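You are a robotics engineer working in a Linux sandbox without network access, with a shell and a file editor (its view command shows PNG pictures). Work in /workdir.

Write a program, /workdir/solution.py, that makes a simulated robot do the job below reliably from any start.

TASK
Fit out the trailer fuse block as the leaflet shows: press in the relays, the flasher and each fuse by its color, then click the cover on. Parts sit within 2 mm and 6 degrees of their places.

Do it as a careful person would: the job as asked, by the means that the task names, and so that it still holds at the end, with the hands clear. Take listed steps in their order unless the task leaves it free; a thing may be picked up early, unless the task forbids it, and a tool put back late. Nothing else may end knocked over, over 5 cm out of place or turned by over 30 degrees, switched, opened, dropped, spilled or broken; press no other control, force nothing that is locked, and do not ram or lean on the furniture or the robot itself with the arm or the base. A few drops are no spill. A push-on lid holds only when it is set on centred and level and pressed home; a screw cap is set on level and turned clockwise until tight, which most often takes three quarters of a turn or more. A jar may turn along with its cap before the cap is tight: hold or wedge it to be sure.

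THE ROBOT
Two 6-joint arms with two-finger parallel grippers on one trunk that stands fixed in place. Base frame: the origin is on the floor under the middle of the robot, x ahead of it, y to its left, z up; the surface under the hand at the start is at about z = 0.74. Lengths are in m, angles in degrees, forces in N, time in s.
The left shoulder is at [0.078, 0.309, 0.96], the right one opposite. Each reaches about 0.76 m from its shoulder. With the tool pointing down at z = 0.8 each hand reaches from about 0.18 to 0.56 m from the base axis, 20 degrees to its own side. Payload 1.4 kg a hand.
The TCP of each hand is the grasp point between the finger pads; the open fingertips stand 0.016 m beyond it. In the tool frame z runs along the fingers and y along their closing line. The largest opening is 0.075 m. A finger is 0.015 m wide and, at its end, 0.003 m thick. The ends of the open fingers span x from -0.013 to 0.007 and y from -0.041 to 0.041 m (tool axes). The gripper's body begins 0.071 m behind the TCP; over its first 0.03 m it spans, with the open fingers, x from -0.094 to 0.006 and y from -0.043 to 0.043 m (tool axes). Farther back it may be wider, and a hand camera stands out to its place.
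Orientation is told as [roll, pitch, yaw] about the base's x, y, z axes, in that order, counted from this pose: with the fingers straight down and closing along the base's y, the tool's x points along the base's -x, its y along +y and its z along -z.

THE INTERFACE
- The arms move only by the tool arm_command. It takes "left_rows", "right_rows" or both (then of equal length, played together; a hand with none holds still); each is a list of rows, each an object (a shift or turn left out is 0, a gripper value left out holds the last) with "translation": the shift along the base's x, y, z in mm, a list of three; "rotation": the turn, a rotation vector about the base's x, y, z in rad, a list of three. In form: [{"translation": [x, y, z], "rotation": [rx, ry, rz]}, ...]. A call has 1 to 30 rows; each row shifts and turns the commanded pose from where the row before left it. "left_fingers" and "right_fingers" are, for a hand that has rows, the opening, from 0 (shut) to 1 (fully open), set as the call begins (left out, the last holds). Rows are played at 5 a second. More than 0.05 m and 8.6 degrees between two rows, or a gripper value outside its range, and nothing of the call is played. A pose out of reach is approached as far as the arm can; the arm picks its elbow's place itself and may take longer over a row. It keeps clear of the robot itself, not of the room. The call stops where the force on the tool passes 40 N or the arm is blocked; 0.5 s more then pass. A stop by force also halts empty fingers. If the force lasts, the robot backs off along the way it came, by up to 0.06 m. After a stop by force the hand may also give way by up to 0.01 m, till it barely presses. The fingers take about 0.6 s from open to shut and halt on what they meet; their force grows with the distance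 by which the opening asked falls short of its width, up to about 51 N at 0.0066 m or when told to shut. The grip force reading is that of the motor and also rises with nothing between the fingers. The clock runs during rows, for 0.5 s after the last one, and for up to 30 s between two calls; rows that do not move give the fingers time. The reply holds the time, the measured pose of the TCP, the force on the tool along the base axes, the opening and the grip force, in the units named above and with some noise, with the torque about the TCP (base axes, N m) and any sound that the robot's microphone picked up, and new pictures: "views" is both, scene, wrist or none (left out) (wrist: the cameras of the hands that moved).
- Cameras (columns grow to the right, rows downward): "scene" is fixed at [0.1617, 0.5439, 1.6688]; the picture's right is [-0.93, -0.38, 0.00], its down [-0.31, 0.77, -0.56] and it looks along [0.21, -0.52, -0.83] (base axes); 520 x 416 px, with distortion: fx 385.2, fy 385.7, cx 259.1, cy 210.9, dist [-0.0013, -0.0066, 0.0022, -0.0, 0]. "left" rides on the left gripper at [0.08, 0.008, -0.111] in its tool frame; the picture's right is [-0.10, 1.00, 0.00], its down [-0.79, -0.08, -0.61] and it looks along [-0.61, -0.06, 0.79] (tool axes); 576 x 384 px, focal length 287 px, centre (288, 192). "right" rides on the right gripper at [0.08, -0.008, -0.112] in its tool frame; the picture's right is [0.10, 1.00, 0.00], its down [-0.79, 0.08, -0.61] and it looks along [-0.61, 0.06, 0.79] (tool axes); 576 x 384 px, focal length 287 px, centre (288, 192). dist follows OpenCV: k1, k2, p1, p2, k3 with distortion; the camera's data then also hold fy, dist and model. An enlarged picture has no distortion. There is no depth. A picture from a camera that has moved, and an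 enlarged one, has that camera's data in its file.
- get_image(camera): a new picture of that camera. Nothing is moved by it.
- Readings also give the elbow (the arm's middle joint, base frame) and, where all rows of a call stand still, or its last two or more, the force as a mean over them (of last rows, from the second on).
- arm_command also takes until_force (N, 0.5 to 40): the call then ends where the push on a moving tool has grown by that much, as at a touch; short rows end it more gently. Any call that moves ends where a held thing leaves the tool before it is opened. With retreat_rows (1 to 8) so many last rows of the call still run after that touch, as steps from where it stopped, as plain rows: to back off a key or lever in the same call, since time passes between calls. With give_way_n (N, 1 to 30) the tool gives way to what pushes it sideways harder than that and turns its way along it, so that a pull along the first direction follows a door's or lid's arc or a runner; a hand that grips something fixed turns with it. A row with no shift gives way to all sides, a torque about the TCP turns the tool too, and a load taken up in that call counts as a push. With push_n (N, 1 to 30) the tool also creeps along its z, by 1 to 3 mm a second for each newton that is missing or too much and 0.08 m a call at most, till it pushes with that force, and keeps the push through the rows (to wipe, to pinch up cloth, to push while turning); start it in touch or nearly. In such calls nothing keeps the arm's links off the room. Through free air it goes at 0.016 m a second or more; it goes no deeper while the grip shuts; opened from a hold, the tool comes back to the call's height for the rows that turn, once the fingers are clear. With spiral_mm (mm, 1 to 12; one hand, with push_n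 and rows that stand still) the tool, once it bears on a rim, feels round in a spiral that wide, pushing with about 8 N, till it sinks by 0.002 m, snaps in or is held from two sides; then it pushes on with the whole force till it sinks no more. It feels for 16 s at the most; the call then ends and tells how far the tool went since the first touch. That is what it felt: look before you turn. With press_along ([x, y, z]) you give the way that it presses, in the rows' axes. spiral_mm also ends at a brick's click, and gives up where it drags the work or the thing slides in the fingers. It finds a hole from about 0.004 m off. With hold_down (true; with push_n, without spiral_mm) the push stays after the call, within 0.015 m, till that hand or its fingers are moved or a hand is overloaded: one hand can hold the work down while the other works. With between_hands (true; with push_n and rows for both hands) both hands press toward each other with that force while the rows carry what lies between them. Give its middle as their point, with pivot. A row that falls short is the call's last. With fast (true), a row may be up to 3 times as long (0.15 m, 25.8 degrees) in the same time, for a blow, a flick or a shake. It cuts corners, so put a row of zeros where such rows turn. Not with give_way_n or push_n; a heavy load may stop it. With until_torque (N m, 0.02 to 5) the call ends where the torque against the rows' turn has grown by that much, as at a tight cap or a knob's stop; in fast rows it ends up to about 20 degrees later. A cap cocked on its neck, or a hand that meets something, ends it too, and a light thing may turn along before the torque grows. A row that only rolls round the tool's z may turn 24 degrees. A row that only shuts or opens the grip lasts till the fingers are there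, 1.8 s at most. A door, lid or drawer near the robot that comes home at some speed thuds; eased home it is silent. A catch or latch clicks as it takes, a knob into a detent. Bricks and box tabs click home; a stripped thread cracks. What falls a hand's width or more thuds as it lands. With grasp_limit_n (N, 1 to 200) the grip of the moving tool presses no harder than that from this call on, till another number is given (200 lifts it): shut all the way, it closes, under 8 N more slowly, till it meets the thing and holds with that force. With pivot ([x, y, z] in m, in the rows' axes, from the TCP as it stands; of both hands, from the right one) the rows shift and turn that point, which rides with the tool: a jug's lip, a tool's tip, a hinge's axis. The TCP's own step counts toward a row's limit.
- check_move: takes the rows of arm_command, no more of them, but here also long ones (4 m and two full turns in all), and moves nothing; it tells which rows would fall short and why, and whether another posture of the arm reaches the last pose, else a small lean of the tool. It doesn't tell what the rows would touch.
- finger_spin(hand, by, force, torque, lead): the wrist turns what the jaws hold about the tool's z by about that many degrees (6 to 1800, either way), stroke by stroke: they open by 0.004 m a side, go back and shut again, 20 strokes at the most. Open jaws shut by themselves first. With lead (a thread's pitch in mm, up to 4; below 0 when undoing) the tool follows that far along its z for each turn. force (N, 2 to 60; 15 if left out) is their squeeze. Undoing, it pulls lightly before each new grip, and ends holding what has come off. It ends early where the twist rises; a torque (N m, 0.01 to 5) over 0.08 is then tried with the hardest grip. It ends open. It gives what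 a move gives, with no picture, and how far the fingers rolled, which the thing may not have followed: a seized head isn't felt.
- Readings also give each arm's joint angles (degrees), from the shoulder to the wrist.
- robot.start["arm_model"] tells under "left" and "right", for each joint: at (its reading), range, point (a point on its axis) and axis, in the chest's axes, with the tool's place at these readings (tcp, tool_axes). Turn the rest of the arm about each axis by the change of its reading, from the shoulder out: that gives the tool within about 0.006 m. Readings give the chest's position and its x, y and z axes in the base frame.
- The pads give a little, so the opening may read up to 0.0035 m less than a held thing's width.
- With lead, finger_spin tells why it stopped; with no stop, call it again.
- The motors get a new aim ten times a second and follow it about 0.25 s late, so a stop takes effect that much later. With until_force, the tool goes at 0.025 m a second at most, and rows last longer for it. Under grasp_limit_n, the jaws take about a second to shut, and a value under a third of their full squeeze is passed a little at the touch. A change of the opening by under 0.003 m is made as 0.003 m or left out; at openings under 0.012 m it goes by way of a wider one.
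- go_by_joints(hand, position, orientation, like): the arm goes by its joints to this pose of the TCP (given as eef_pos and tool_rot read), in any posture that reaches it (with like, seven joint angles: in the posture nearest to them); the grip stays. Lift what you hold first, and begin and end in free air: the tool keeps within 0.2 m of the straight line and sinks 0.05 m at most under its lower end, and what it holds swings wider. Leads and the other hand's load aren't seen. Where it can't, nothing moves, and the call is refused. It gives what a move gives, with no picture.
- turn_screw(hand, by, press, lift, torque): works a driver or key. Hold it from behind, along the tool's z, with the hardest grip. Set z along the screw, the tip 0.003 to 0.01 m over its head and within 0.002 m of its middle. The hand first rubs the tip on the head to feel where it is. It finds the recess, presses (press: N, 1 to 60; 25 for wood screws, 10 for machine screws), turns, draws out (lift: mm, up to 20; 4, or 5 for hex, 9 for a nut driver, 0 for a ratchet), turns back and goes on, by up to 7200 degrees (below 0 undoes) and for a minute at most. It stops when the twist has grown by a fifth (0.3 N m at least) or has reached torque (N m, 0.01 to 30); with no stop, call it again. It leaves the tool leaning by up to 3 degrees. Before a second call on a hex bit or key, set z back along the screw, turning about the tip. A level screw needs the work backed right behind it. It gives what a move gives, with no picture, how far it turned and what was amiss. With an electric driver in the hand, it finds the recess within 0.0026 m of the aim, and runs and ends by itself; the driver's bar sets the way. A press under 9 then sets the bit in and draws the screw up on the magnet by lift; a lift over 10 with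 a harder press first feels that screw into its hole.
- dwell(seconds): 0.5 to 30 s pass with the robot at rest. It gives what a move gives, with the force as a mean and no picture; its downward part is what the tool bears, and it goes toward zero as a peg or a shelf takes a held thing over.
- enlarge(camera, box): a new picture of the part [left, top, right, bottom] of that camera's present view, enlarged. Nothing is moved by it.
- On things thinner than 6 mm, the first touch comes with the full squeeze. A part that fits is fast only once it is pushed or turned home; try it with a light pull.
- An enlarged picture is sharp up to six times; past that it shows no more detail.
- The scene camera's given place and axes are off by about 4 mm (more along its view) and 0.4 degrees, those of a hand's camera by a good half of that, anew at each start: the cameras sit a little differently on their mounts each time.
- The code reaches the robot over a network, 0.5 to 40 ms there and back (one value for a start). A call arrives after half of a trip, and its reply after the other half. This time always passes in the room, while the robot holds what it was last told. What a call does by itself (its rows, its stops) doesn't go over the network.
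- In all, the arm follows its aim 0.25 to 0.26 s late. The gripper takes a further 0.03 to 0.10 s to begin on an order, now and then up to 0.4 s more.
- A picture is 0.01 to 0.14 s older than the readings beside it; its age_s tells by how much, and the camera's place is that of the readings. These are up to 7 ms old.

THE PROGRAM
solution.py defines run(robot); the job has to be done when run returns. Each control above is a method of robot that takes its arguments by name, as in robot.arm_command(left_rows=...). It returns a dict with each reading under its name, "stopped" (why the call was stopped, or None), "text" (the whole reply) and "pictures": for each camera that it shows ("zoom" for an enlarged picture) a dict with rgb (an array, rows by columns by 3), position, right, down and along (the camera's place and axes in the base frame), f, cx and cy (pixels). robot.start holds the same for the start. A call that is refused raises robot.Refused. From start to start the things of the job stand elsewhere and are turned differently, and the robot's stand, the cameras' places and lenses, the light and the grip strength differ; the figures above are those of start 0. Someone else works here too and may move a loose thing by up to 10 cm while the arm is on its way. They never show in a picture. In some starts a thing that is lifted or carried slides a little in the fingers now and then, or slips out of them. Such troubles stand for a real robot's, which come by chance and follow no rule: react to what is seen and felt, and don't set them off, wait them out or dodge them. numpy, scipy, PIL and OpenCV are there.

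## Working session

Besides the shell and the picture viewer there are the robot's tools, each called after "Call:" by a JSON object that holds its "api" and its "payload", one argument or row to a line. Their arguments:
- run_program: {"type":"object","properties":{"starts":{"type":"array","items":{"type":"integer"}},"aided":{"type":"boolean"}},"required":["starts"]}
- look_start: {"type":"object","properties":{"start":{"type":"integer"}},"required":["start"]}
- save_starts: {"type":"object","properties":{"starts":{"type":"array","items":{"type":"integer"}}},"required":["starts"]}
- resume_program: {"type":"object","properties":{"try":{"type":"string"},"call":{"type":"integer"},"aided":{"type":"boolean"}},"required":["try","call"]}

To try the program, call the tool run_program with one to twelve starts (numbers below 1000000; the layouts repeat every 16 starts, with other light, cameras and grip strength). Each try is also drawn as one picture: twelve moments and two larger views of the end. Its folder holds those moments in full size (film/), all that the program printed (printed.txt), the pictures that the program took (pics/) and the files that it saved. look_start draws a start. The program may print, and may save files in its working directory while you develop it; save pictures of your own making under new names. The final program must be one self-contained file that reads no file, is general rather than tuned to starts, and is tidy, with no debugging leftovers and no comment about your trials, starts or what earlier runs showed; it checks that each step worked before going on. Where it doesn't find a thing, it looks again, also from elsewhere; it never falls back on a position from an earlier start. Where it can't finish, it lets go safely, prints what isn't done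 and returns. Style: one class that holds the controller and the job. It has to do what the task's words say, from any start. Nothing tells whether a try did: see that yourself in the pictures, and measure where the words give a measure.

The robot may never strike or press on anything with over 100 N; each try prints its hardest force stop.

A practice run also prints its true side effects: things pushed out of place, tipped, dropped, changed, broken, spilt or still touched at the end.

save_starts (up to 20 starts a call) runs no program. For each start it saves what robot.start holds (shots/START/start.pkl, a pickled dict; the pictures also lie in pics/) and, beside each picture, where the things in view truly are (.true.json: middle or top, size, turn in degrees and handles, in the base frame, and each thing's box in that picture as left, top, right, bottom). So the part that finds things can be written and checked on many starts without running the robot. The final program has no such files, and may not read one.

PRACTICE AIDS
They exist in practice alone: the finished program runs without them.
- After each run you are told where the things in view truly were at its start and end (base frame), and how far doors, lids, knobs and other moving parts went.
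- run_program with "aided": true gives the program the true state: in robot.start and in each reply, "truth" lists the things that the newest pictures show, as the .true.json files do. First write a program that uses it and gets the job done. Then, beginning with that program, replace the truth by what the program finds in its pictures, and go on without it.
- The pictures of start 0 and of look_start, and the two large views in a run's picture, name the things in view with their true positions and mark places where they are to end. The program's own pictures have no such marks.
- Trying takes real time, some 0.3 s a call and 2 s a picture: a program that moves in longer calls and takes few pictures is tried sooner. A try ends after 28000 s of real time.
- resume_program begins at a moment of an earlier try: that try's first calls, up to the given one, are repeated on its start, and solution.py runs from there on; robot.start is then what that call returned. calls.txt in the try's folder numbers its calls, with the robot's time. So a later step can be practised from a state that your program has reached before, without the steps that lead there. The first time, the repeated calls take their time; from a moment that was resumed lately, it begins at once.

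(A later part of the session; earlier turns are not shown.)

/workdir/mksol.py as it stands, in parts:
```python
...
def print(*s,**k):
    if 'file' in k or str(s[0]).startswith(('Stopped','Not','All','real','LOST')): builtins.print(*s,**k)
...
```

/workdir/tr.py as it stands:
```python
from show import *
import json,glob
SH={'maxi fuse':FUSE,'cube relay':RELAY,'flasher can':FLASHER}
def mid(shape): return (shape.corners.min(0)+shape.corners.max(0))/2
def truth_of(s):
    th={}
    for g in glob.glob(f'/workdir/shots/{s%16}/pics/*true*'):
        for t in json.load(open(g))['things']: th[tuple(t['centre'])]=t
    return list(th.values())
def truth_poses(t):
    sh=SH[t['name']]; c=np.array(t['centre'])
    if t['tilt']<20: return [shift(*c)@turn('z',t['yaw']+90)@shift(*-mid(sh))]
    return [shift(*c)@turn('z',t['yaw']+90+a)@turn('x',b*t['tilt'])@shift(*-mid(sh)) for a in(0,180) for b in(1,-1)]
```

Call:
{"api": "run_program", "payload": {
  "starts": [188,189,190,191]
}}

```text
start 188: the program ran to its end; ended at 989 s after 887 calls; force stops 0; side effects: none; picture: runs/056_start188/film.png
truly, at the start (base frame, m): maxi fuse middle [0.265, 0.091, 0.763], turned -90.0 degrees; maxi fuse middle [0.199, 0.248, 0.744], turned 85.0 degrees; maxi fuse middle [0.213, -0.059, 0.744], turned -142.0 degrees; maxi fuse middle [0.191, 0.175, 0.744], turned 125.0 degrees; maxi fuse middle [0.268, 0.32, 0.744], turned 34.0 degrees; maxi fuse middle [0.196, 0.059, 0.744], turned -35.0 degrees; cube relay middle [0.326, 0.291, 0.754], turned -120.0 degrees; cube relay middle [0.345, 0.187, 0.758], turned 138.0 degrees; flasher can middle [0.309, -0.008, 0.755], turned 86.0 degrees; fuse cover middle [0.437, -0.429, 0.776], turned -96.0 degrees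; fuse leaflet middle [0.659, 0.11, 0.873], turned -93.0 degrees
truly, at the end (base frame, m): maxi fuse middle [0.377, -0.045, 0.781], turned -90.0 degrees; maxi fuse middle [0.377, -0.079, 0.781], turned 90.0 degrees; maxi fuse middle [0.376, -0.113, 0.781], turned 90.0 degrees; maxi fuse middle [0.376, -0.147, 0.781], turned 90.0 degrees; maxi fuse middle [0.377, -0.181, 0.781], turned 90.0 degrees; maxi fuse middle [0.377, -0.215, 0.781], turned 90.0 degrees; cube relay middle [0.425, -0.195, 0.784], turned -90.0 degrees; cube relay middle [0.425, -0.065, 0.784], turned -89.0 degrees; flasher can middle [0.425, -0.13, 0.786], turned 90.0 degrees; fuse cover middle [0.4, -0.13, 0.8], turned -90.0 degrees; motor leaflet middle [0.616, -0.35, 0.873], turned 90.0 degrees; fuse leaflet middle [0.659, 0.11, 0.873], turned -93.0 degrees
orange fuse: no grasp reaches it
orange fuse: the way to it is barred
All parts are pressed in and the cover is on.

start 189: the program ran to its end; ended at 778 s after 748 calls; force stops 0; side effects: none; picture: runs/056_start189/film.png
truly, at the start (base frame, m): maxi fuse middle [0.328, -0.05, 0.744], turned 21.0 degrees; maxi fuse middle [0.487, 0.287, 0.744], turned 1.0 degrees; maxi fuse middle [0.54, 0.037, 0.744], turned 55.0 degrees; maxi fuse middle [0.3, 0.082, 0.744], turned 66.0 degrees; maxi fuse middle [0.309, 0.236, 0.744], turned -81.0 degrees; maxi fuse middle [0.365, 0.053, 0.763], turned -90.0 degrees; cube relay middle [0.422, 0.147, 0.754], turned 1.0 degrees; cube relay middle [0.574, 0.15, 0.754], turned -129.0 degrees; flasher can middle [0.347, -0.146, 0.755], turned 143.0 degrees; fuse cover middle [0.434, -0.417, 0.776], turned 171.0 degrees; fuse leaflet middle [0.727, 0.097, 0.873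], turned -88.0 degrees
truly, at the end (base frame, m): maxi fuse middle [0.477, -0.045, 0.781], turned 90.0 degrees; maxi fuse middle [0.477, -0.079, 0.781], turned 90.0 degrees; maxi fuse middle [0.477, -0.113, 0.781], turned 90.0 degrees; maxi fuse middle [0.477, -0.147, 0.781], turned 90.0 degrees; maxi fuse middle [0.477, -0.181, 0.781], turned 90.0 degrees; maxi fuse middle [0.477, -0.215, 0.781], turned -90.0 degrees; cube relay middle [0.525, -0.195, 0.784], turned -90.0 degrees; cube relay middle [0.525, -0.065, 0.784], turned -91.0 degrees; flasher can middle [0.525, -0.13, 0.786], turned 90.0 degrees; fuse cover middle [0.5, -0.13, 0.8], turned -90.0 degrees
All parts are pressed in and the cover is on.

start 190: the program ran to its end; ended at 866 s after 628 calls; force stops 0; side effects: none; picture: runs/056_start190/film.png
truly, at the start (base frame, m): maxi fuse middle [0.265, -0.009, 0.763], turned -90.0 degrees; maxi fuse middle [0.206, 0.176, 0.744], turned -109.0 degrees; maxi fuse middle [0.226, -0.164, 0.744], turned 97.0 degrees; maxi fuse middle [0.424, 0.169, 0.744], turned 18.0 degrees; maxi fuse middle [0.331, 0.065, 0.744], turned -126.0 degrees; maxi fuse middle [0.265, -0.047, 0.763], turned -90.0 degrees; cube relay middle [0.362, 0.212, 0.754], turned -179.0 degrees; cube relay middle [0.493, 0.043, 0.754], turned -48.0 degrees; flasher can middle [0.275, -0.318, 0.755], turned 141.0 degrees; fuse cover middle [0.31, -0.485, 0.776], turned 77.0 degrees; fuse leaflet middle [0.647, 0.0, 0.873], turned -92.0 degrees; motor leaflet middle [0.616, -0.45, 0.873], turned 90.0 degrees
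truly, at the end (base frame, m): maxi fuse middle [0.265, -0.009, 0.763], turned -90.0 degrees; maxi fuse middle [0.206, 0.176, 0.744], turned -109.0 degrees; maxi fuse middle [0.18, -0.087, 0.744], turned 97.0 degrees; maxi fuse middle [0.424, 0.169, 0.744], turned 18.0 degrees; maxi fuse middle [0.331, 0.065, 0.744], turned -126.0 degrees; maxi fuse middle [0.265, -0.047, 0.763], turned -90.0 degrees; cube relay middle [0.425, -0.295, 0.784], turned -89.0 degrees; cube relay middle [0.425, -0.165, 0.784], turned -89.0 degrees; flasher can middle [0.425, -0.23, 0.786], turned 92.0 degrees; fuse cover middle [0.31, -0.485, 0.776], turned 77.0 degrees; motor leaflet middle [0.616, -0.45, 0.873], turned 90.0 degrees
red fuse: it isn't where it was seen
red fuse: no grasp reaches it
red fuse: no grasp reaches it
red fuse: no grasp reaches it
red fuse: no grasp reaches it
red fuse: no grasp reaches it
red fuse: no grasp reaches it
red fuse: no grasp reaches it
red fuse: no grasp reaches it
red fuse: no grasp reaches it
red fuse: no grasp reaches it
red fuse: no grasp reaches it
red fuse: no grasp reaches it
red fuse: no grasp reaches it
red fuse: no grasp reaches it
red fuse: no grasp reaches it
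red fuse: no grasp reaches it
red fuse: no grasp reaches it
red fuse: no grasp reaches it
red fuse: no grasp reaches it
red fuse: no grasp reaches it
red fuse: no grasp reaches it
red fuse: no grasp reaches it
red fuse: no grasp reaches it
red fuse: no grasp reaches it
red fuse: no grasp reaches it
red fuse: no grasp reaches it
red fuse: no grasp reaches it
red fuse: no grasp reaches it
red fuse: no grasp reaches it
Stopped: the red fuse could not be fitted.
Not fitted: red fuse, green fuse, yellow fuse, purple fuse, blue fuse, orange fuse, cover.

start 191: the program ran to its end; ended at 943 s after 912 calls; force stops 0; side effects: none; picture: runs/056_start191/film.png
truly, at the start (base frame, m): maxi fuse middle [0.387, -0.044, 0.744], turned 60.0 degrees; maxi fuse middle [0.412, 0.079, 0.744], turned -82.0 degrees; maxi fuse middle [0.406, -0.218, 0.744], turned -45.0 degrees; maxi fuse middle [0.516, -0.024, 0.744], turned 94.0 degrees; maxi fuse middle [0.506, 0.133, 0.744], turned 178.0 degrees; maxi fuse middle [0.512, -0.133, 0.744], turned 62.0 degrees; cube relay middle [0.555, 0.157, 0.754], turned 95.0 degrees; cube relay middle [0.585, 0.035, 0.765], turned -90.0 degrees; flasher can middle [0.475, -0.208, 0.755], turned -124.0 degrees; fuse cover middle [0.544, -0.516, 0.776], turned 154.0 degrees
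truly, at the end (base frame, m): maxi fuse middle [0.577, -0.145, 0.781], turned 90.0 degrees; maxi fuse middle [0.577, -0.179, 0.781], turned 90.0 degrees; maxi fuse middle [0.577, -0.213, 0.781], turned 90.0 degrees; maxi fuse middle [0.577, -0.247, 0.781], turned 90.0 degrees; maxi fuse middle [0.577, -0.281, 0.781], turned 90.0 degrees; maxi fuse middle [0.577, -0.315, 0.781], turned 90.0 degrees; cube relay middle [0.625, -0.165, 0.784], turned -90.0 degrees; cube relay middle [0.625, -0.295, 0.784], turned -90.0 degrees; flasher can middle [0.625, -0.23, 0.786], turned 91.0 degrees; fuse cover middle [0.6, -0.23, 0.8], turned -90.0 degrees
green fuse: the right hand couldn't take it
purple fuse: the grasp missed
orange fuse: the grasp missed
orange fuse: the grasp missed
All parts are pressed in and the cover is on.
```

```bash
cd /workdir; rm -rf runs/056_start188/pics runs/056_start189/pics runs/056_start191/pics; cat src/c_room.py src/g_grasp.py
```

```text
# ---------------------------------------------------------------- room for the hands

def box(T, size):
    return SimpleNamespace(pose=T, inverse=inv(T), half=np.asarray(size, float) / 2, top=T[2, 3] + size[2] / 2)


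def shape_box(shape, T):
    low, high = shape.corners.min(0), shape.corners.max(0)
    return box(T @ shift(*(low + high) / 2), high - low)


def block_box(block):
    return box(block @ shift(z=-BLOCK_HEIGHT), (0.113, 0.219, 2 * BLOCK_HEIGHT))


def box_distance(one, points):
    out = abs(at(one.inverse, points)) - one.half
    return np.linalg.norm(np.maximum(out, 0), axis=-1) + np.minimum(out.max(-1), 0)


def beside_box(one, point):
    """How far a point is outside a box's footprint; below zero inside."""
    return (abs(at(one.inverse, point)) - one.half)[:2].max()


def finger_balls():
    balls = []
    for z, back in ((14.5, -6), (8, -12), (0, -19), (-10, -29), (-20, -40), (-30, -54), (-40, -71), (-50, -88),
                    (-66, -88)):
        radius = 1.5 + 0.105 * (14.5 - z)
        front = 5 + 0.06 * (16 - z) - radius
        for x in np.linspace(front, back, int((front - back) / (6 + radius)) + 2):
            balls += [(x, s * radius, z, radius) for s in (-1, 1)]
    return np.array(balls) * MM


FINGER_BALLS = finger_balls()
BODY_BALLS = np.array([(x, y, -86, 16) for x in (-80, -44, -8) for y in (-30, 0, 30)]
                      + [(-44, 0, -120, 34), (-44, 0, -166, 48), (88, 0, -120, 24), (50, 0, -128, 12),
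                         (15, 0, -130, 12)]) * MM
LINK_BALLS = 12
TABLE = box(shift(0.5, 0, TABLE_Z - 0.1), (3, 3, 0.2))
CLUTTER = box(shift(z=0.04) @ TABLE.pose, 2 * TABLE.half)       # as high as the parts that haven't been noticed
STAND = [box(shift(0.04, 0, 0.83), (0.26, 0.89, 0.085))] + [box(shift(0.06, y, 0.95), (0.13, 0.12, 0.3))
                                                            for y in (-0.3, 0.3)]
LEAFLET_LEAN = 25


def hand_balls(gap):
    """Balls (x, y, z, radius) in the tool's frame that fill the fingers, the gripper and its camera."""
    return np.vstack([FINGER_BALLS + np.sign(FINGER_BALLS) * [0, gap / 2, 0, 0], BODY_BALLS])


def part_balls(shape):
    points = np.vstack([shape.hull, shape.points[shape.piece == 0][::6]]) if shape is COVER else shape.hull
    return np.c_[points, np.full(len(points), MM)]


def link_balls(hand, q):
    joints = chain(hand, q)[1]
    return np.array([(*(a + (b - a) * t), 0.05) for a, b in zip(joints[1:4], joints[2:5])
                     for t in (0.25, 0.5, 0.75, 1)])


def moved(T, balls):
    return np.c_[at(T, balls[:, :3]), balls[:, 3]]


def placed(poses, balls):
    """The centres of the balls for each of a stack of poses."""
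    return balls[:, :3] @ poses[:, :3, :3].transpose(0, 2, 1) + poses[:, None, :3, 3]


def ball_distance(first, second):
    return (cdist(first[:, :3], second[:, :3]) - first[:, 3:] - second[:, 3]).min()


def clearances(hand, poses, balls, boxes):
    """For a stack of tool poses, the distance of the hand and the wrist from each box, up to 5 cm."""
    along = poses[:, :3, 2]
    wrist = poses[:, :3, 3] - LINKS[5, 0] * along + LINKS[5, 2] * poses[:, :3, 0]
    across = unit(np.cross([0, 0, 1.0], wrist - SHOULDER * [1, -SIDE[hand], 1]))
    normal = unit(np.cross(along, across))
    motors = np.stack([wrist + 0.06 * normal, wrist - LINKS[3, 0] * np.cross(across, normal)], 1)
    centres, radii = np.concatenate([placed(poses, balls), motors], 1), np.r_[balls[:, 3], 0.04, 0.05]
    out = np.full((len(poses), len(boxes)), 0.05)
    for k, one in enumerate(boxes):
        near = box_distance(one, poses[:, :3, 3] - 0.11 * along) < 0.25
        out[near, k] = (box_distance(one, centres[near]) - radii).min(1, initial=0.05)
    return out


def clearance(hand, poses, balls, boxes):
    return clearances(hand, poses, balls, boxes).min(1)


def clearance_of(shape, T, boxes):
    """The least distance of a part from the boxes."""
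    own = shape_box(shape, T)
    points = at(own.pose, np.mgrid[-1:1:5j, -1:1:9j, -1:1:3j].reshape(3, -1).T * own.half)
    return min(box_distance(one, points).min() for one in boxes)

# ---------------------------------------------------------------- grasps

TIP = np.array([-0.0007, 0, 0.016])         # the middle between the fingers' ends, in the tool's frame
TIP_ENDS = TIP + np.outer([-5.8, 5.8], [MM, 0, 0])
UP = np.array([0, 0, 1.0])
HOVER = 0.045


def grasp(spin, lean, beyond, height, tilt):
    """The tool's pose in a part's frame. At no lean it comes from the head; at -90 from a side, camera to the head."""
    return (turn("z", spin) @ shift(beyond * MM, 0, height * MM) @ turn("y", -lean) @ turn("x", tilt) @ DOWN
            @ shift(*-TIP))


def endwise(shape, face, flip, lean, aside):
    """The tool's pose in a lying part's frame for taking it between its head and the ends of its blades."""
    T = turn("x", 90) @ turn("z", flip) @ DOWN @ turn("y", -lean)
    pad, deep = ((0.23 * lean - 1.9, 0, 0), 2.85) if shape is FUSE else ((-3.3, 0, -9), 11)
    x, y = at(T, TIP + np.array(pad) * MM)[0], at(T, TIP_ENDS)[:, 1].max()
    return turn("z", face) @ shift(aside * MM - x, deep * MM - y, shape.middle[2] - shape.pins / 2) @ T


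def way_out(poses):
    """The steepest direction in which open fingers slide off a part, for a tool's pose or a stack of them."""
    closing = poses[..., :3, 1]
    return unit(UP - closing * closing[..., 2:])


def hovering(poses):
    """The tool's poses just off a resting part, from which it comes to these."""
    raised = poses.copy()
    raised[..., :3, 3] += HOVER * way_out(poses)
    return raised


def grasps_of(shape):
    """All grasps of a shape: their poses, widths and costs, and whether they leave the pins free to go in."""
    rows = []
    half = np.ptp(shape.corners, axis=0) / 2 / MM
    for spin in range(0, 360, 15 if shape is FLASHER else 90):
        width, thick = (15, 15) if shape is FLASHER else half[:2] if spin % 180 else half[1::-1]
        if shape is COVER:
            rows += [((spin, lean, 0, 43, 0), 14 if spin % 180 else 60, abs(lean - 5) / 15 + (spin % 180) / 60, True)
                     for lean in (-30, -15, 0, 10, 20, 30, 45)]
            continue
        best, height = (20, 8) if shape is FUSE else (25, 10) if shape is RELAY else (30, 11)
        for lean in (-55, -45, -30, -15, 0, 10, 20, 30, 40, 48, 55):
            rows.append(((spin, lean, 0, height, 0), 2 * width, ((lean - best) / 22) ** 2 + 3 * (thick < 6), True))
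        for lean, (tilt, most) in itertools.product(
                (-135, -125, -110, -100, -90, -80, -70, -62, 62, 75, 90, 105, 115, 125, 135),
                ((0, 6), (0, 2.5)) if shape is FLASHER else ((0, 6), (-8, 6), (8, 6))):
            deep = min(most, thick - 1.6 - 6.3 * abs(np.cos(np.radians(lean))) - (width + 6) * np.radians(abs(tilt)))
            rows.append(((spin, lean, np.sign(lean) * deep, 7, tilt), 2 * width,
                         (abs(abs(lean) - 90) / 25) ** 2 + (lean > 0) + abs(tilt) / 3 + (most < 6), False))
    names = [row[0] for row in rows]  # trace
    rows = [(grasp(*way), *rest) for way, *rest in rows]
    ways = (((0, 180), (0, 180), (-33, -27, -21, -12, 0, 15, 28), (-8.15, 8.15)) if shape is FUSE
            else (range(0, 360, 90), (0, 180), (-35, -18, 0, 15, 28, 40, 50), (0,)) if shape is RELAY else ((),))
    for way in itertools.product(*ways):
        rows.append((endwise(shape, *way), 2 * half[2], (5 if shape is FUSE else 9) + (way[2] / 30) ** 2, False))
        names.append((*way, 99))  # trace
    poses, widths, costs, by_head = map(np.array, zip(*rows))
    shape.names = np.round(names)  # trace
    return SimpleNamespace(poses=poses, widths=widths * MM, costs=costs, by_head=by_head)


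for one in (FUSE, RELAY, FLASHER, COVER):
    one.grasps = grasps_of(one)
    one.grasps.names = one.names  # trace


def shun(part, k, weight=1.0):
    """Makes a failed grasp and those like it dearer, the more so the more often they have failed."""
    poses = part.shape.grasps.poses
    likeness = np.exp(-((poses - poses[k])[:, :3, :3] ** 2).sum((1, 2)) / 0.35)
    part.misses += weight * likeness * min(1 + part.misses[k], 5)


def posture_costs(q):
    """How near a posture is to the joints' limits and to full stretch; infinite if it leaves no room to adjust."""
    room = joint_room(q)
    return np.where((room > 2) & (q[..., 2] > 36), 6 / np.maximum(room, 1) + np.maximum(56 - q[..., 2], 0) / 6, np.inf)


def squared_up(shape, held):
    """A part's pose in the tool's frame once the shutting fingers have centred and aligned it."""
    closing = held[1, :3]
    across = unit(closing * [1, 1, 0] if shape is FLASHER else np.where(abs(closing) == abs(closing).max(), closing, 0))
    pinch = at(inv(held), TIP - [0, 0, 0.005])
    pinch -= across * (across @ (pinch - (shape.corners.max(0) + shape.corners.min(0)) / 2))
    turned = rot(np.cross(held[:3, :3] @ across, [0, 1, 0])) @ held[:3, :3]
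    return pose(turned, at(held, pinch) * [1, 0, 1] - turned @ pinch)


def twins(shape, T):
    """The poses in which a part looks and fits the same as at T."""
    return [T] if shape is RELAY else [T, T @ turn("z", 180)]


def with_roll(shape, doubt):
    """The round flasher may also have rolled."""
    return doubt + doubt_of(0, (0, 0, 6 * (shape is FLASHER)))
```

```bash
cd /workdir && cat src/p_plan.py
```

```text
    # ------------------------------------------------------------ planning

    def allowed(self, hand, poses, balls, daring):
        """Whether the robot, which goes by its motors' readings, lets the hand come so near to its stand."""
        far = clearance(hand, poses, balls, STAND) > 0.03
        read = [forward(hand, self.motors_for(hand, q)) for q in self.solve(hand, poses[~far])]
        far[~far] = clearance(hand, np.reshape(read, (-1, 4, 4)), balls, STAND) > 0.008 - daring
        return far

    def stance_costs(self, hand, part, poses, widths):
        """For tool poses that hold the part: their costs, infinite if they can't be had, and the fingers' openings."""
        raised, boxes = hovering(poses), self.obstacles(but=part)
        costs = np.maximum(posture_costs(self.solve(hand, poses)), posture_costs(self.solve(hand, raised)))
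        costs[~past_stand((poses @ self.arms[hand].mount)[:, :3, 3], poses[:, :3, 3] - 0.012)] = np.inf
        slack, openings = np.zeros(len(poses)), np.zeros(len(poses))
        for width in np.unique(widths):
            index = np.flatnonzero(np.isfinite(costs) & (widths == width))
            index = index[clearance(hand, raised[index], hand_balls(width + 0.009), boxes) > 0.002 - part.daring]
            for stack in (poses, raised):
                index = index[self.allowed(hand, stack[index], hand_balls(width + 0.012), part.daring)]
            for margin in (0.007, 0.0045, 0.0025):
                room = clearances(hand, poses[index], hand_balls(width + 2 * margin), [TABLE] + boxes)
                free = np.minimum(room[:, 1:].min(1) + 2 * MM + part.daring, margin) * (room[:, 0] > 0.7 * MM)
                better = index[free > slack[index]]
                slack[better], openings[better] = free[free > slack[index]], width + 2 * margin
                index = index[free < margin]
        return np.where(slack > 0.5 * MM, costs + 0.007 / np.maximum(slack, 1e-4) - 1, np.inf), openings

    def grasp_costs(self, hand, part, place, only=True):
        """The costs and the openings of all grasps of the part, were it at this place."""
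        grasps = part.shape.grasps
        index = np.flatnonzero(only & ((place @ grasps.poses)[:, 2, 2] < -0.45))
        costs, openings = np.full(len(grasps.costs), np.inf), grasps.widths + 0.009
        costs[index], openings[index] = self.stance_costs(hand, part, place @ grasps.poses[index], grasps.widths[index])
        return costs + part.misses, openings

    def seat_costs(self, part):
        """What each grasp costs at the seat, where the camera has to see the pins and their slots."""
        grasps, costs = part.shape.grasps, []
        for seat in twins(part.shape, self.block @ part.seat):
            pins = np.tile(at(seat, [0, 0, 0.006]), (len(grasps.costs), 1))
            ways = unit((seat @ grasps.poses @ self.arms["right"].mount)[:, :3, 3] - pins)
            hidden = sum(pierced(body_of(one.shape) @ inv(one.pose), pins, ways) for one in self.parts if one.seated)
            costs.append(self.grasp_costs("right", part, seat, grasps.by_head)[0]
                         + (6 * hidden + 12 * np.maximum(0.3 - ways[:, 2], 0)) * (part.shape is not COVER))
        return grasps.costs + np.min(costs, axis=0)

    def giving_poses(self, part):
        """Poses of the left hand, over the middle of the bench, in which it may offer a part; with their costs."""
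        poses = np.array([shift(x, y, z) @ turn("z", yaw) @ turn("y", lean) @ turn("x", roll) @ DOWN
                          for x, y, z, yaw, lean, roll in itertools.product(
                              np.arange(0.3, 0.5, 0.045), np.arange(-0.14, 0.13, 0.065), (0.84, 0.9),
                              range(-180, 180, 15), range(-60, 61, 20), (-30, 0, 30))
                          if x > self.block[0, 3] - 0.19])
        costs = 3 * posture_costs(self.solve("left", poses)) + 10 * (poses[:, 2, 3] - 0.84)
        costs += 14 * np.maximum(self.block[0, 3] - 0.09 - poses[:, 0, 3], 0)       # near the edge, a slip is a loss
        costs += sum(3 * np.exp(-(((poses - failed) * [1, 1, 1, 10]) ** 2).sum((1, 2)))
                     for failed in part.failed_offers)
        ok = costs < 2.5
        ok[ok] = clearance("left", poses[ok], hand_balls(0.045), [TABLE] + self.obstacles()) > 0.025
        return poses[ok], costs[ok]

    def plan_meeting(self, part, held, width, seat_costs, offers):
        """How the left hand, holding the part so, can give it to the right: (cost, its pose, the right's grasp)."""
        grasps, best, boxes = part.shape.grasps, (np.inf, None, None), [TABLE] + self.obstacles()
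        giver = moved(inv(held), hand_balls(width))
        leaving = np.vstack([moved(inv(held) @ shift(z=-back), hand_balls(width + 0.012)) for back in (0, 0.008, 0.02)])
        for k in np.argsort(seat_costs)[:min(60, np.isfinite(seat_costs).sum())]:
            taker = hand_balls(grasps.widths[k] + 0.012)
            coming = np.vstack([moved(shift(z=back) @ grasps.poses[k], taker) for back in (0, 0.008, 0.02)])
            apart = min(ball_distance(giver, coming),
                        ball_distance(np.vstack([giver, leaving]),
                                      moved(grasps.poses[k], hand_balls(grasps.widths[k]))))
            if seat_costs[k] > best[0] or apart < 2 * MM:
                continue
            ways = np.array([offers[0] @ held @ shift(z=back) @ grasps.poses[k] for back in (0, 2 * HOVER)])
            q = self.solve("right", ways)
            costs = seat_costs[k] + (0.005 / apart) ** 2 + offers[1] + 3 * posture_costs(q).max(0)
            index = np.argsort(costs)[:min(60, (costs < best[0]).sum())]
            for i in index[np.minimum(*(clearance("right", way[index], taker, boxes) for way in ways)) > 0.02]:
                left = self.arm_balls("left", self.solve("left", offers[0][i]), hand_balls(width))
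                right = self.arm_balls("right", q[0, i], taker)
                if min(ball_distance(left[:LINK_BALLS], right), ball_distance(left, right[:LINK_BALLS])) > 0.025:
                    best = costs[i], offers[0][i], k
                    self.apart = apart  # trace
                    break
        return best

    def router(self, part):
        """A function that gives, for a place, the best (cost, hand, grasp, opening) that leads on to the seat."""
        grasps, seat_costs, meetings = part.shape.grasps, self.seat_costs(part), {}
        offers = None if part.shape is COVER else self.giving_poses(part)

        def route(place):
            costs, openings = self.grasp_costs("right", part, place, np.isfinite(seat_costs))
            k = (costs + seat_costs).argmin()
            best = costs[k] + seat_costs[k], "right", k, openings[k]
            costs, openings = self.grasp_costs("left", part, place, offers is not None)
            costs += grasps.costs + 2
            for k in np.argsort(costs)[:8]:
                if costs[k] < best[0]:
                    if k not in meetings:
                        meetings[k] = self.plan_meeting(part, inv(grasps.poses[k]), grasps.widths[k],
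                                                        seat_costs, offers)[0]
                    best = min(best, (costs[k] + meetings[k], "left", k, openings[k]))
            return best
        return route

    def free_places(self, part):
        """A few points of the bench before the block, each well clear of all things."""
        grid = at(self.block, np.mgrid[-0.19:0.03:0.015, -0.3:0.41:0.015, -BLOCK_HEIGHT:0:1].reshape(3, -1).T)
        room = np.min([box_distance(one, grid) for one in self.obstacles(but=part)], axis=0)
        room = np.where(grid[:, 0] > 0.26, room - (0.08 if part.shape is COVER else 0), 0)
        places = []
        for wish in ((0.37, -0.02), (0.33, 0.12), (0.42, -0.14), (0.36, -0.3)):
            merit = np.minimum(room, 0.06) - 0.15 * np.linalg.norm(grid[:, :2] - wish, axis=1) - (room < 0.032)
            if merit.max() > -0.5 and all(np.linalg.norm(grid[merit.argmax()] - place) > 0.03 for place in places):
                places.append(grid[merit.argmax()])
        return places

    def plan_staging(self, hand, part, held, width, route):
        """Where the hand can set the part down so that it gets on from there: (cost, place, opening)."""
        shape = part.shape
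        rests = [resting(shape, attitude, 0) for attitude in attitudes(shape, whole=True) if steady(shape, attitude)]
        places = np.array([shift(*point) @ turn("z", yaw) @ rest for point in self.free_places(part)
                           for yaw in range(0, 360, 30) for rest in rests if (rest @ inv(held))[2, 2] < -0.45])
        if len(places) == 0:
            return np.inf, None, None
        poses = shift(z=MM) @ places @ inv(held)
        costs, openings = self.stance_costs(hand, part, poses, np.full(len(poses), width))
        costs += 2 * (1 + poses[:, 2, 2])
        costs[[clearance_of(shape, place, self.obstacles(but=part)) < 0.006 for place in places]] = np.inf
        index = np.flatnonzero(costs < min(costs.min() + 2, 99))
        options = [(costs[k] + route(places[k])[0], k) for k in index[::len(index) // 40 + 1]]
        cost, k = min(options, default=(np.inf, 0))
        return cost, places[k], openings[k]

    def plan_laying(self, hand, part):
        """A free place where the hand can let go of the part just over the bench, best so that it comes to lie flat."""
        arm = self.arms[hand]
        rests = [resting(part.shape, tool_pose((0, 0, 0), yaw, lean) @ turn("x", roll) @ pose(arm.held[:3, :3]), 0)
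                 for yaw in range(0, 360, 30) for lean in (0, 20, 40) for roll in (0, -35, 35)]
        places = np.array([shift(*point) @ rest for point in self.free_places(part)
                           for rest in rests]).reshape(-1, 4, 4)
        costs, openings = self.stance_costs(hand, part, shift(z=2 * MM) @ places @ inv(arm.held),
                                            np.full(len(places), arm.width))
        need(np.isfinite(costs).any(), "there is no place to set it down")
        costs += [2 * abs((place @ inv(arm.held))[2, 1]) + 5 * (not steady(part.shape, place)) for place in places]
        return places[costs.argmin()], openings[costs.argmin()]

    def plan_pick(self, part):
        """The best (cost, hand, grasp, opening) for a resting part, if need be only to set it down elsewhere."""
        grasps, route = part.shape.grasps, self.router(part)
        best = route(part.pose)
        for hand in HANDS if best[0] > STAGING else ():
            costs, openings = self.grasp_costs(hand, part, part.pose)
            costs += np.minimum(grasps.costs, 2 + 0.3 * grasps.costs) + STAGING - 4
            for k in np.argsort(costs)[:3]:
                if costs[k] + 4 < best[0]:
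                    onward = self.plan_staging(hand, part, inv(grasps.poses[k]), grasps.widths[k], route)[0]
                    best = min(best, (costs[k] + min(onward, 3 * STAGING), hand, k, openings[k]))
        return best
```

View /workdir/runs/056_start190/film.png

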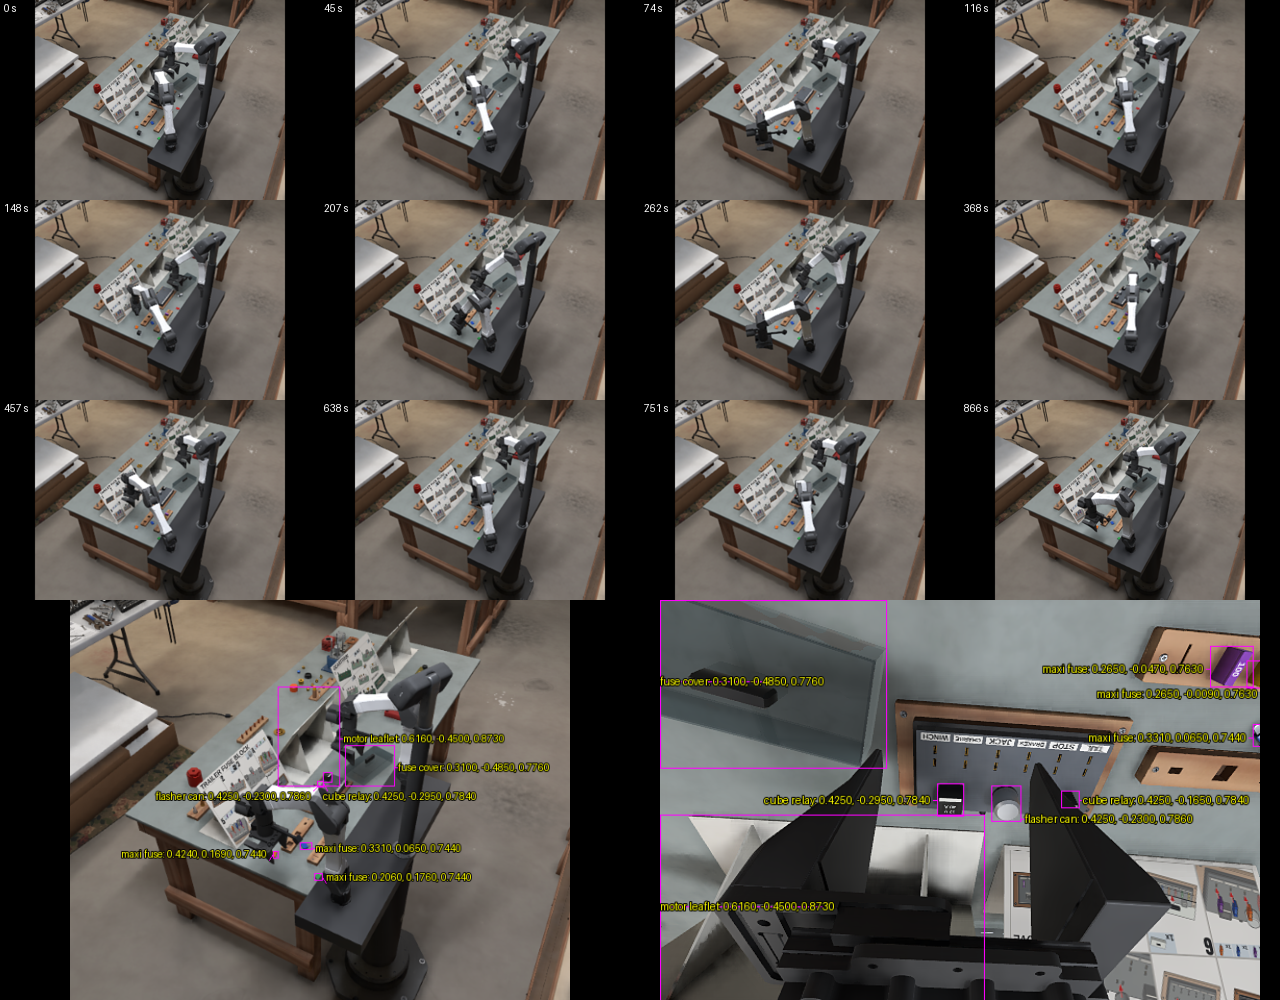

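```bash
cd /workdir && cat mock.py; cat src/o_search.py
```

```text
"""kinematic stand-in: exercises the logic without pictures. usage: mock.py variant layouts..."""
import sys,time,pickle,traceback
import job
from job import *
import t27
np.set_printoptions(precision=4,suppress=True,linewidth=220)
class Rob:
    class Refused(Exception): pass
    def __init__(s,st):
        s.q={h:np.delete(st[h+'_joint angles'],2) for h in HANDS}; s.aim={h:forward(h,s.q[h]) for h in HANDS}; s.gap={h:.075 for h in HANDS}; s.t=0; s.start=s.reply()
    def reply(s,text=''):
        r=dict(stopped=None,text=text,clock=s.t)
        for h in HANDS:
            T=forward(h,s.q[h]); r.update({h+'_eef_pos':T[:3,3],h+'_tool_rot':Rotation.from_matrix((T@DOWN)[:3,:3]).as_euler('xyz',degrees=True),h+'_joint angles':np.insert(s.q[h],2,0),h+'_finger_gap':s.gap[h],h+'_wrist_force':[0,0,0]})
        return r
    def go_by_joints(s,hand,position,orientation):
        s.aim[hand]=pose(Rotation.from_euler('xyz',orientation,degrees=True).as_matrix(),position)@DOWN; return s.reply()
    def arm_command(s,**k):
        for h in HANDS:
            if h+'_fingers' in k: s.gap[h]=k[h+'_fingers']*.075 or s.j.arms[h].width-.001
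            for row in k.get(h+'_rows',[]):
                T=s.aim[h]; s.aim[h]=T=pose(rot(row['rotation'])@T[:3,:3],T[:3,3]+np.array(row['translation'])*MM); a=inverse(h,T); s.t+=.2
                if not joint_room(a)>-.01: return s.reply('falls short')
                F=FRICTION+DRAG*abs(weight_on(h,s.q[h])); s.q[h]=a-np.clip(a-s.q[h],-F,F)
        s.t+=.5; return s.reply()
    def get_image(s,camera): return dict(s.reply(),pictures={k:dict(rgb=np.zeros((384,576,3),np.uint8),f=287,cx=288,cy=192) for k in(camera,'zoom')})
    def enlarge(s,camera,box): return s.get_image(camera)
job.track=lambda v,p,T,d,r: SimpleNamespace(pose=T,rating=.7)
job.recognise=lambda v,p,pt,r: None
class J(FuseBlockJob):
    def trace(s,*w):
        print('t%.0f'%s.robot.t,*w,file=s.tf,flush=True)
        if w[0] in('plan','meeting','staging'): s.log.append(w[0][0]+(('%.0f'%w[2]+w[3][0]) if w[0]=='plan' else '%.0f'%w[1]))
        if w[0] in('SETBACK','stopped'): s.log.append('!'+str(w[2])[:22])
    def sight_seat(s,p,b): return s.block
    def push(s,f,w=0): return f>=13
    def search(s,p):
        p.n=getattr(p,'n',0)+1
        if p.n>2: raise LookupError('lost')
        p.pose=p.was
    def pick(s,p): p.was=p.pose; super().pick(p)
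    def fit(s,p): s.log.append('| '+p.name[:3]); super().fit(p)
    def get_ready(s):
        for h in HANDS: s.follow(h,s.swing(h,s.tool(h),REST[h]))
if __name__=='__main__':
  var=int(sys.argv[1])
  for L in map(int,sys.argv[2:]):
    f=t27.fake(L); r=Rob(f.robot.start); j=J(r); r.j=j; j.tf=open(f'v/mock{L}.txt','w'); j.log=[]
    j.block,j.leaflet,j.racks,j.parts=f.block,f.leaflet,f.racks,f.parts
    for p in j.parts: p.pose=p.all[var%len(p.all)]
    t0=time.time()
    import io,contextlib
    o=io.StringIO()
    try:
        with contextlib.redirect_stdout(o): j.run()
    except Exception: traceback.print_exc()
    print(L,*j.log,o.getvalue().splitlines()[-1:],'sim %.0f real %.0f'%(r.t,time.time()-t0),flush=True)

    # ------------------------------------------------------------ finding the parts

    def survey(self, near=None, skew=0):
        """Looks over the bench from above, or over the part of it near a point. Gives the views and their charts."""
        cells = at(self.block, np.mgrid[-0.24:0.13:0.02, -0.46:0.47:0.02, -BLOCK_HEIGHT:0:1].reshape(3, -1).T)
        cells = cells[(cells[:, 0] > 0.17) & (near is None or np.linalg.norm((cells - near)[:, :2], axis=1) < 0.14)]
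        poses = np.array([tool_pose((x, y, z), yaw + skew, lean) for x, y, z, yaw, lean in itertools.product(
            np.arange(0.25, 0.56, 0.05), np.arange(-0.6, 0.41, 0.1), (0.93, 0.99), range(-50, 51, 25), (-25, -10, 5))])
        options, shown = [], []
        for hand, arm in self.arms.items():
            ok = (joint_room(self.solve(hand, poses)) > 6) & (poses[:, 1, 3] * SIDE[hand] < 0.15)
            ok[ok] = clearance(hand, poses[ok], hand_balls(WIDEST), self.fixtures()) > 0.03
            for T in poses[ok]:
                view = SimpleNamespace(camera=T @ arm.mount, f=FOCAL, centre=PICTURE / 2)
                options.append((hand, T))
                shown.append((well_placed(project(view, cells)) & past_stand(view.camera[:3, 3], cells))
                             * np.clip((unit(view.camera[:3, 3] - cells)[:, 2] - 0.65) / 0.2, 0, 1))
        shown, covered, views = np.array(shown), np.zeros(len(cells)), []
        for _ in range(14):
            gain = np.maximum(shown - covered, 0).sum(1)
            if gain.max() < 0.012 * len(cells) + 3:
                break
            here = {hand: self.tool(hand)[:3, 3] for hand in HANDS}
            best = (gain / [1 + 2 * np.linalg.norm(T[:3, 3] - here[hand]) for hand, T in options]).argmax()
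            hand, T = options[best]
            if self.travel(hand, T, WIDEST):
                views.append(self.look(hand))
                covered = np.maximum(covered, shown[best])
            shown[best] = 0
        charts = [chart_view(view, self.block) for view in views]
        for hand, arm in self.arms.items():
            whites = [seen.white for view, seen in zip(views, charts) if view.hand == hand]
            arm.white = np.median(whites, axis=0) if whites else arm.white
        return views, charts

    def learn_bench(self, skew=0):
        """Finds the racks, the leaflet and the loose parts, whatever was known of them before."""
        views, charts = self.survey(skew=skew)
        loose = [part for part in self.parts if not part.seated]
        for part in loose:
            part.pose = None
        self.racks = find_racks(merged(charts, [np.where(seen.wood, 1, -0.5 * seen.bare) for seen in charts]),
                                self.block)
        votes = sum(leaflet_votes(view, self.block) for view in views)
        self.leaflet = self.block @ LEAFLET_FEET[votes.argmax()] if votes.max() > 25 else None
        self.trace("bench", [mm(inv(self.block) @ r.pose) for r in self.racks], votes.max(), mm(LEAFLET_FEET[votes.argmax()]))
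        self.follow_leads(loose, charts, 8)

    def search(self, part):
        """Looks for a part near where it was last seen, then all over the bench from other places."""
        near = None if part.last_seen is None else part.last_seen[:3, 3]
        for k, skew in enumerate((0, 12, -12, 25)):
            views, charts = self.survey(None if k else near, skew)
            if part.shape is COVER and near is not None:
                fits = [recognise_fallen(view, part) for view in views
                        if unhidden(view, near[None] * [1, 1, 0] + 0.8 * UP)[0]]
                fit = max(filter(None, fits), key=lambda one: one.rating, default=None)
                self.trace("fallen", [round(f.rating, 2) for f in fits if f], fit and mm(fit.pose))
                if fit and fit.rating > CONVINCING + 0.1:
                    part.pose = part.last_seen = fit.pose
                    return
            self.follow_leads([part], charts, 10 if k or near is None else 4, k + 1)
            if part.pose is not None:
                return
        raise LookupError(f"the {part.name} is nowhere to be seen")

    def follow_leads(self, parts, charts, most, variety=0):
        """Looks closely at the likeliest places of each missing part, until it is found."""
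        for part in sorted(parts, key=lambda one: [one.shape is s for s in (FLASHER, RELAY, FUSE)]):
            for k, lead in enumerate(self.leads(part, charts)[:most] if charts else ()):
                if self.examine(part, lead, variety + k):
                    break

    def viewpoint(self, target, distance, variety=0):
        """The hand and its pose that look down on the target most steeply, the present pose if that will do."""
        choices = np.array(list(itertools.product(distance + np.arange(4) * 0.05, range(-90, 91, 15),
                                                  range(-25, 36, 12))))
        best = (np.inf, None, None)
        for hand, arm in self.arms.items():
            now = self.tool(hand)
            poses = np.array([self.view_pose(hand, target, *choice, row=95) for choice in choices] + [now])
            way = (poses @ arm.mount)[:, :3, 3] - target
            cost = (5 * abs(0.92 - unit(way)[:, 2]) + 5 * abs(np.linalg.norm(way, axis=1) - distance)
                    + np.r_[0.45 + abs(choices[:, 1] - 40 * np.sin(2 * variety)) / 200, variety % 3 == 2]
                    + np.linalg.norm(poses[:, :3, 3] - now[:3, 3], axis=1))
            view = SimpleNamespace(camera=now @ arm.mount, f=FOCAL, centre=PICTURE / 2)
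            ok = ((joint_room(self.solve(hand, poses)) > 5) & (arm.load is None)
                  & past_stand(target + way, target - 0.03))
            ok[-1] &= well_placed(project(view, target + np.array([[-1, -1, 0], [-1, 1, 0], [1, -1, 0], [1, 1, 0]])
                                          * (distance - 0.1) / 3)).all()
            ok[ok] = clearance(hand, poses[ok], hand_balls(WIDEST), [TABLE] + self.obstacles()) > 0.02
            if ok.any() and cost[ok].min() < best[0]:
                best = cost[ok].min(), hand, poses[ok][cost[ok].argmin()]
        return best[1:]

    def look_for(self, hand, part, point, reach, block=None):
        """A picture that frames a part near a point, and knows what else may hide it."""
        block = self.block if block is None else block
        size = np.linalg.norm(part.shape.corners - part.shape.middle, axis=1).max()
        distance = np.linalg.norm((self.tool(hand) @ self.arms[hand].mount)[:3, 3] - point)
        view = self.look(hand, point, min(6, 0.6 * distance / (size + reach)))
        if part.shape is not COVER:
            view.tops, view.seat = self.racks + [block_box(block)], at(block @ part.seat, [0, 0, 0])
            view.screens += [(block @ one.seat if one.seated else one.pose, body_of(one.shape))
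                             for one in self.parts
                             if one is not part and one.pose is not None and one.shape is not COVER]
        return view

    def tops(self):
        return self.racks + [block_box(self.block)]

    def identify(self, hand, part, point, reach):
        """Notes the part's pose if the hand's camera shows it resting near the point."""
        view = self.look_for(hand, part, point, reach)
        fit = recognise(view, part, point, reach)
        view.fit = fit  # trace
        self.trace("identify", part.name, hand, point.round(3), fit and (round(fit.rating, 2), mm(fit.pose)))
        if not fit or fit.rating < CONVINCING or self.claimed(part, at(fit.pose, part.shape.middle)):
            return False
        part.pose, part.last_seen = settled(part.shape, fit.pose, self.tops()), fit.pose
        return True

    def claimed(self, part, point):
        """Whether another part is known to be at this point, or the block, whose outline is like the cover's."""
        if part.shape is COVER:
            return beside_box(block_box(self.block), point) < 0.03
        return any(np.linalg.norm((point - at(one.pose, one.shape.middle))[:2])
                   < (0.012 if one.shape is FUSE else 0.024)
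                   for one in self.parts if one is not part and one.pose is not None and one.shape is not COVER)

    def leads(self, part, charts):
        """The likeliest places of the part on the charts."""
        boxes = [one for one in self.obstacles(but=part)
                 if part.shape is FLASHER or not any(one is rack for rack in self.racks)]
        taken = np.any([box_distance(one, at(self.block, CHART)) < 0.012 for one in boxes], axis=0)
        return [point for point in at(self.block, spots(part, charts, taken)) if not self.claimed(part, point)]

    def examine(self, part, point, variety=0):
        """Looks from close by whether the part is near a point."""
        hand, T = self.viewpoint(point, 0.36 if part.shape is COVER else 0.22, variety)
        if hand is None or not (np.allclose(T, self.tool(hand)) or self.travel(hand, T, WIDEST)):
            return False
        if part.shape is COVER:
            return self.identify(hand, part, point, 0.07)
        near = [lead for lead in self.leads(part, [chart_view(self.look(hand), self.block)])
                if np.linalg.norm((lead - point)[:2]) < 0.045]
        reaches = (0.022, 0.045) if part.shape is RELAY else (0.022,)       # a relay's shadow is as dark as the relay
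        return any(self.identify(hand, part, near[0] if near else point, reach) for reach in reaches)
```

```bash
cd /workdir && cat t27.py | head -40; grep -n "def past_stand" -A10 job.py; grep -n "def fixtures" -B1 -A24 job.py; python3 - <<'E'
import json,glob
for f in sorted(glob.glob('shots/*/pics/*scene.true.json'))[:1]: print(f,open(f).read()[:600])
E
```

```text
from tr import *
import time,sys
def fake(s):
    """a job object with the true layout"""
    d=[d for d in sorted(glob.glob('runs/01[47]_*')) if int(d.split('start')[1])%16==s]
    th=truth_of(s); rob=SimpleNamespace(start=pickle.load(open(f'shots/{s}/start.pkl','rb')))
    j=FuseBlockJob(rob)
    k={0:3,1:1,2:3,3:0,4:1,5:2,6:1,7:1,8:1,9:4,10:1,11:1,12:0,13:2,14:0,15:4}
    B=BL[s]; j.block=shift(*B,.777); j.leaflet=j.block@shift(.14,.24,-.037)
    j.racks=[box(j.block@shift(x,y,-.028),sz) for (x,y),sz in zip(((-.135,.24),(-.015,.266)),RACK_SIZES)]
    for t in th:
        if 'leaf' in t['name']: continue
        sh=SH.get(t['name'],COVER); p=[p for p in j.parts if p.shape is sh and p.pose is None][0]
        p.all=[shift(*t['centre'][:2],.74)@turn('z',t['yaw']+90)] if sh is COVER else truth_poses(t)
        p.pose=p.all[0]
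    return j
BL={8:(.446,-.18),10:(.496,-.18),13:(.496,-.13),11:(.496,-.18)}
for d in glob.glob('runs/01[457]_*/state_end.pkl'):
    S=pickle.load(open(d,'rb')); 
    if S.get('block') is not None: BL[int(d.split('start')[1].split('/')[0])%16]=(round((S['block'][0,3]-.396)/.05)*.05+.396,round((S['block'][1,3]+.08)/.05)*.05-.08)
if __name__=='__main__':

  for s in map(int,sys.argv[1:]):
    j=fake(s); o=[]; t0=time.time()
    for p in j.parts:
        r=[]
        for T in p.all[:2] if p.shape is not RELAY else p.all:
            p.pose=T; c=j.plan_pick(p); r.append('%.0f%s'%(c[0],c[1][0]))
        o.append(p.name[:2]+':'+','.join(r)); p.pose=j.block@p.seat; p.seated=True
    print(s,*o,'%.0fs'%(time.time()-t0),flush=True)
681:def past_stand(eyes, points):
682-    """Whether eyes see points of the bench past the upper front edge of the robot's stand."""
683-    sight, edge = eyes - points, STAND_EDGE - points
684-    return (eyes[..., 0] > STAND_EDGE[0]) | (sight[..., 0] * edge[..., 2] > sight[..., 2] * edge[..., 0])
685-
686-
687-def unhidden(view, points):
688-    """Whether points of the base frame are in the picture and not behind the stand or a screen."""
689-    towards = unit(view.camera[:3, 3] - points)
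690-    seen = in_picture(view, project(view, points), 2) & past_stand(view.camera[:3, 3], points)
691-    for planes in screens_in(view, np.eye(4)):
1401-
1402:    def fixtures(self):
1403-        """Boxes round what stands fast: the robot's stand, the block on its board and the leaflets."""
1404-        ground = self.block @ shift(z=-BLOCK_HEIGHT)
1405-        boxes = STAND + [box(ground, (0.138, 0.26, 0.026)), block_box(self.block),
1406-                         box(ground @ shift(0.26, -0.23, 0.135), (0.2, 0.44, 0.28))]
1407-        foot = ground @ shift(0.085, 0.24) if self.leaflet is None else self.leaflet
1408-        length = 0.5 if self.leaflet is None else 0.44
1409-        return boxes + [box(foot @ turn("y", LEAFLET_LEAN) @ shift(0.05, 0, 0.15), (0.1, length, 0.32))]
1410-
1411-    def obstacles(self, but=None):
1412-        lying = [shape_box(part.shape, part.pose) for part in self.parts
1413-                 if part.pose is not None and part is not but and not self.holder(part)]
1414-        cover = self.parts[-1]
1415-        if cover.pose is None and cover.last_seen is not None and cover is not but:
1416-            lying.append(box(shift(*cover.last_seen[:2, 3], TABLE_Z) @ turn("z", yaw_of(cover.last_seen)),
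1417-                             (0.14, 0.24, 0.26)))
1418-        return self.fixtures() + self.racks + lying
1419-
1420-    def block_viewpoints(self, hand):
1421-        """A few poses that see the block, with the wrist's joints set very differently."""
1422-        target = at(self.block, [-0.012, 0, 0])
1423-        choices = list(itertools.product((0.24, 0.29, 0.34, 0.39, 0.44, 0.5), range(-135, 91, 15),
1424-                                         (-10, 5, 20, 35, 50), (-30, -15, 0, 15, 30)))
1425-        poses = np.array([self.view_pose(hand, target, *choice) for choice in choices])
1426-        q = self.solve(hand, poses)
shots/0/pics/000_scene.true.json {"time_s": 0.0, "things": [{"name": "maxi fuse", "centre": [0.415, -0.009, 0.763], "size": [0.009, 0.029, 0.034], "yaw": -90.0, "tilt": 0, "foot_top_z": [0.745, 0.78], "box": [244, 203, 254, 212]}, {"name": "maxi fuse", "centre": [0.48, 0.136, 0.744], "size": [0.009, 0.029, 0.034], "yaw": -150.0, "tilt": 88, "foot_top_z": [0.739, 0.749], "box": [199, 241, 212, 252]}, {"name": "maxi fuse", "centre": [0.337, -0.203, 0.744], "size": [0.009, 0.029, 0.034], "yaw": 54.0, "tilt": 88, "foot_top_z": [0.739, 0.749], "box": [290, 165, 303, 176]}, {"name": "maxi fuse", "centre": [0.366, -0.085, 0.744], "s
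```

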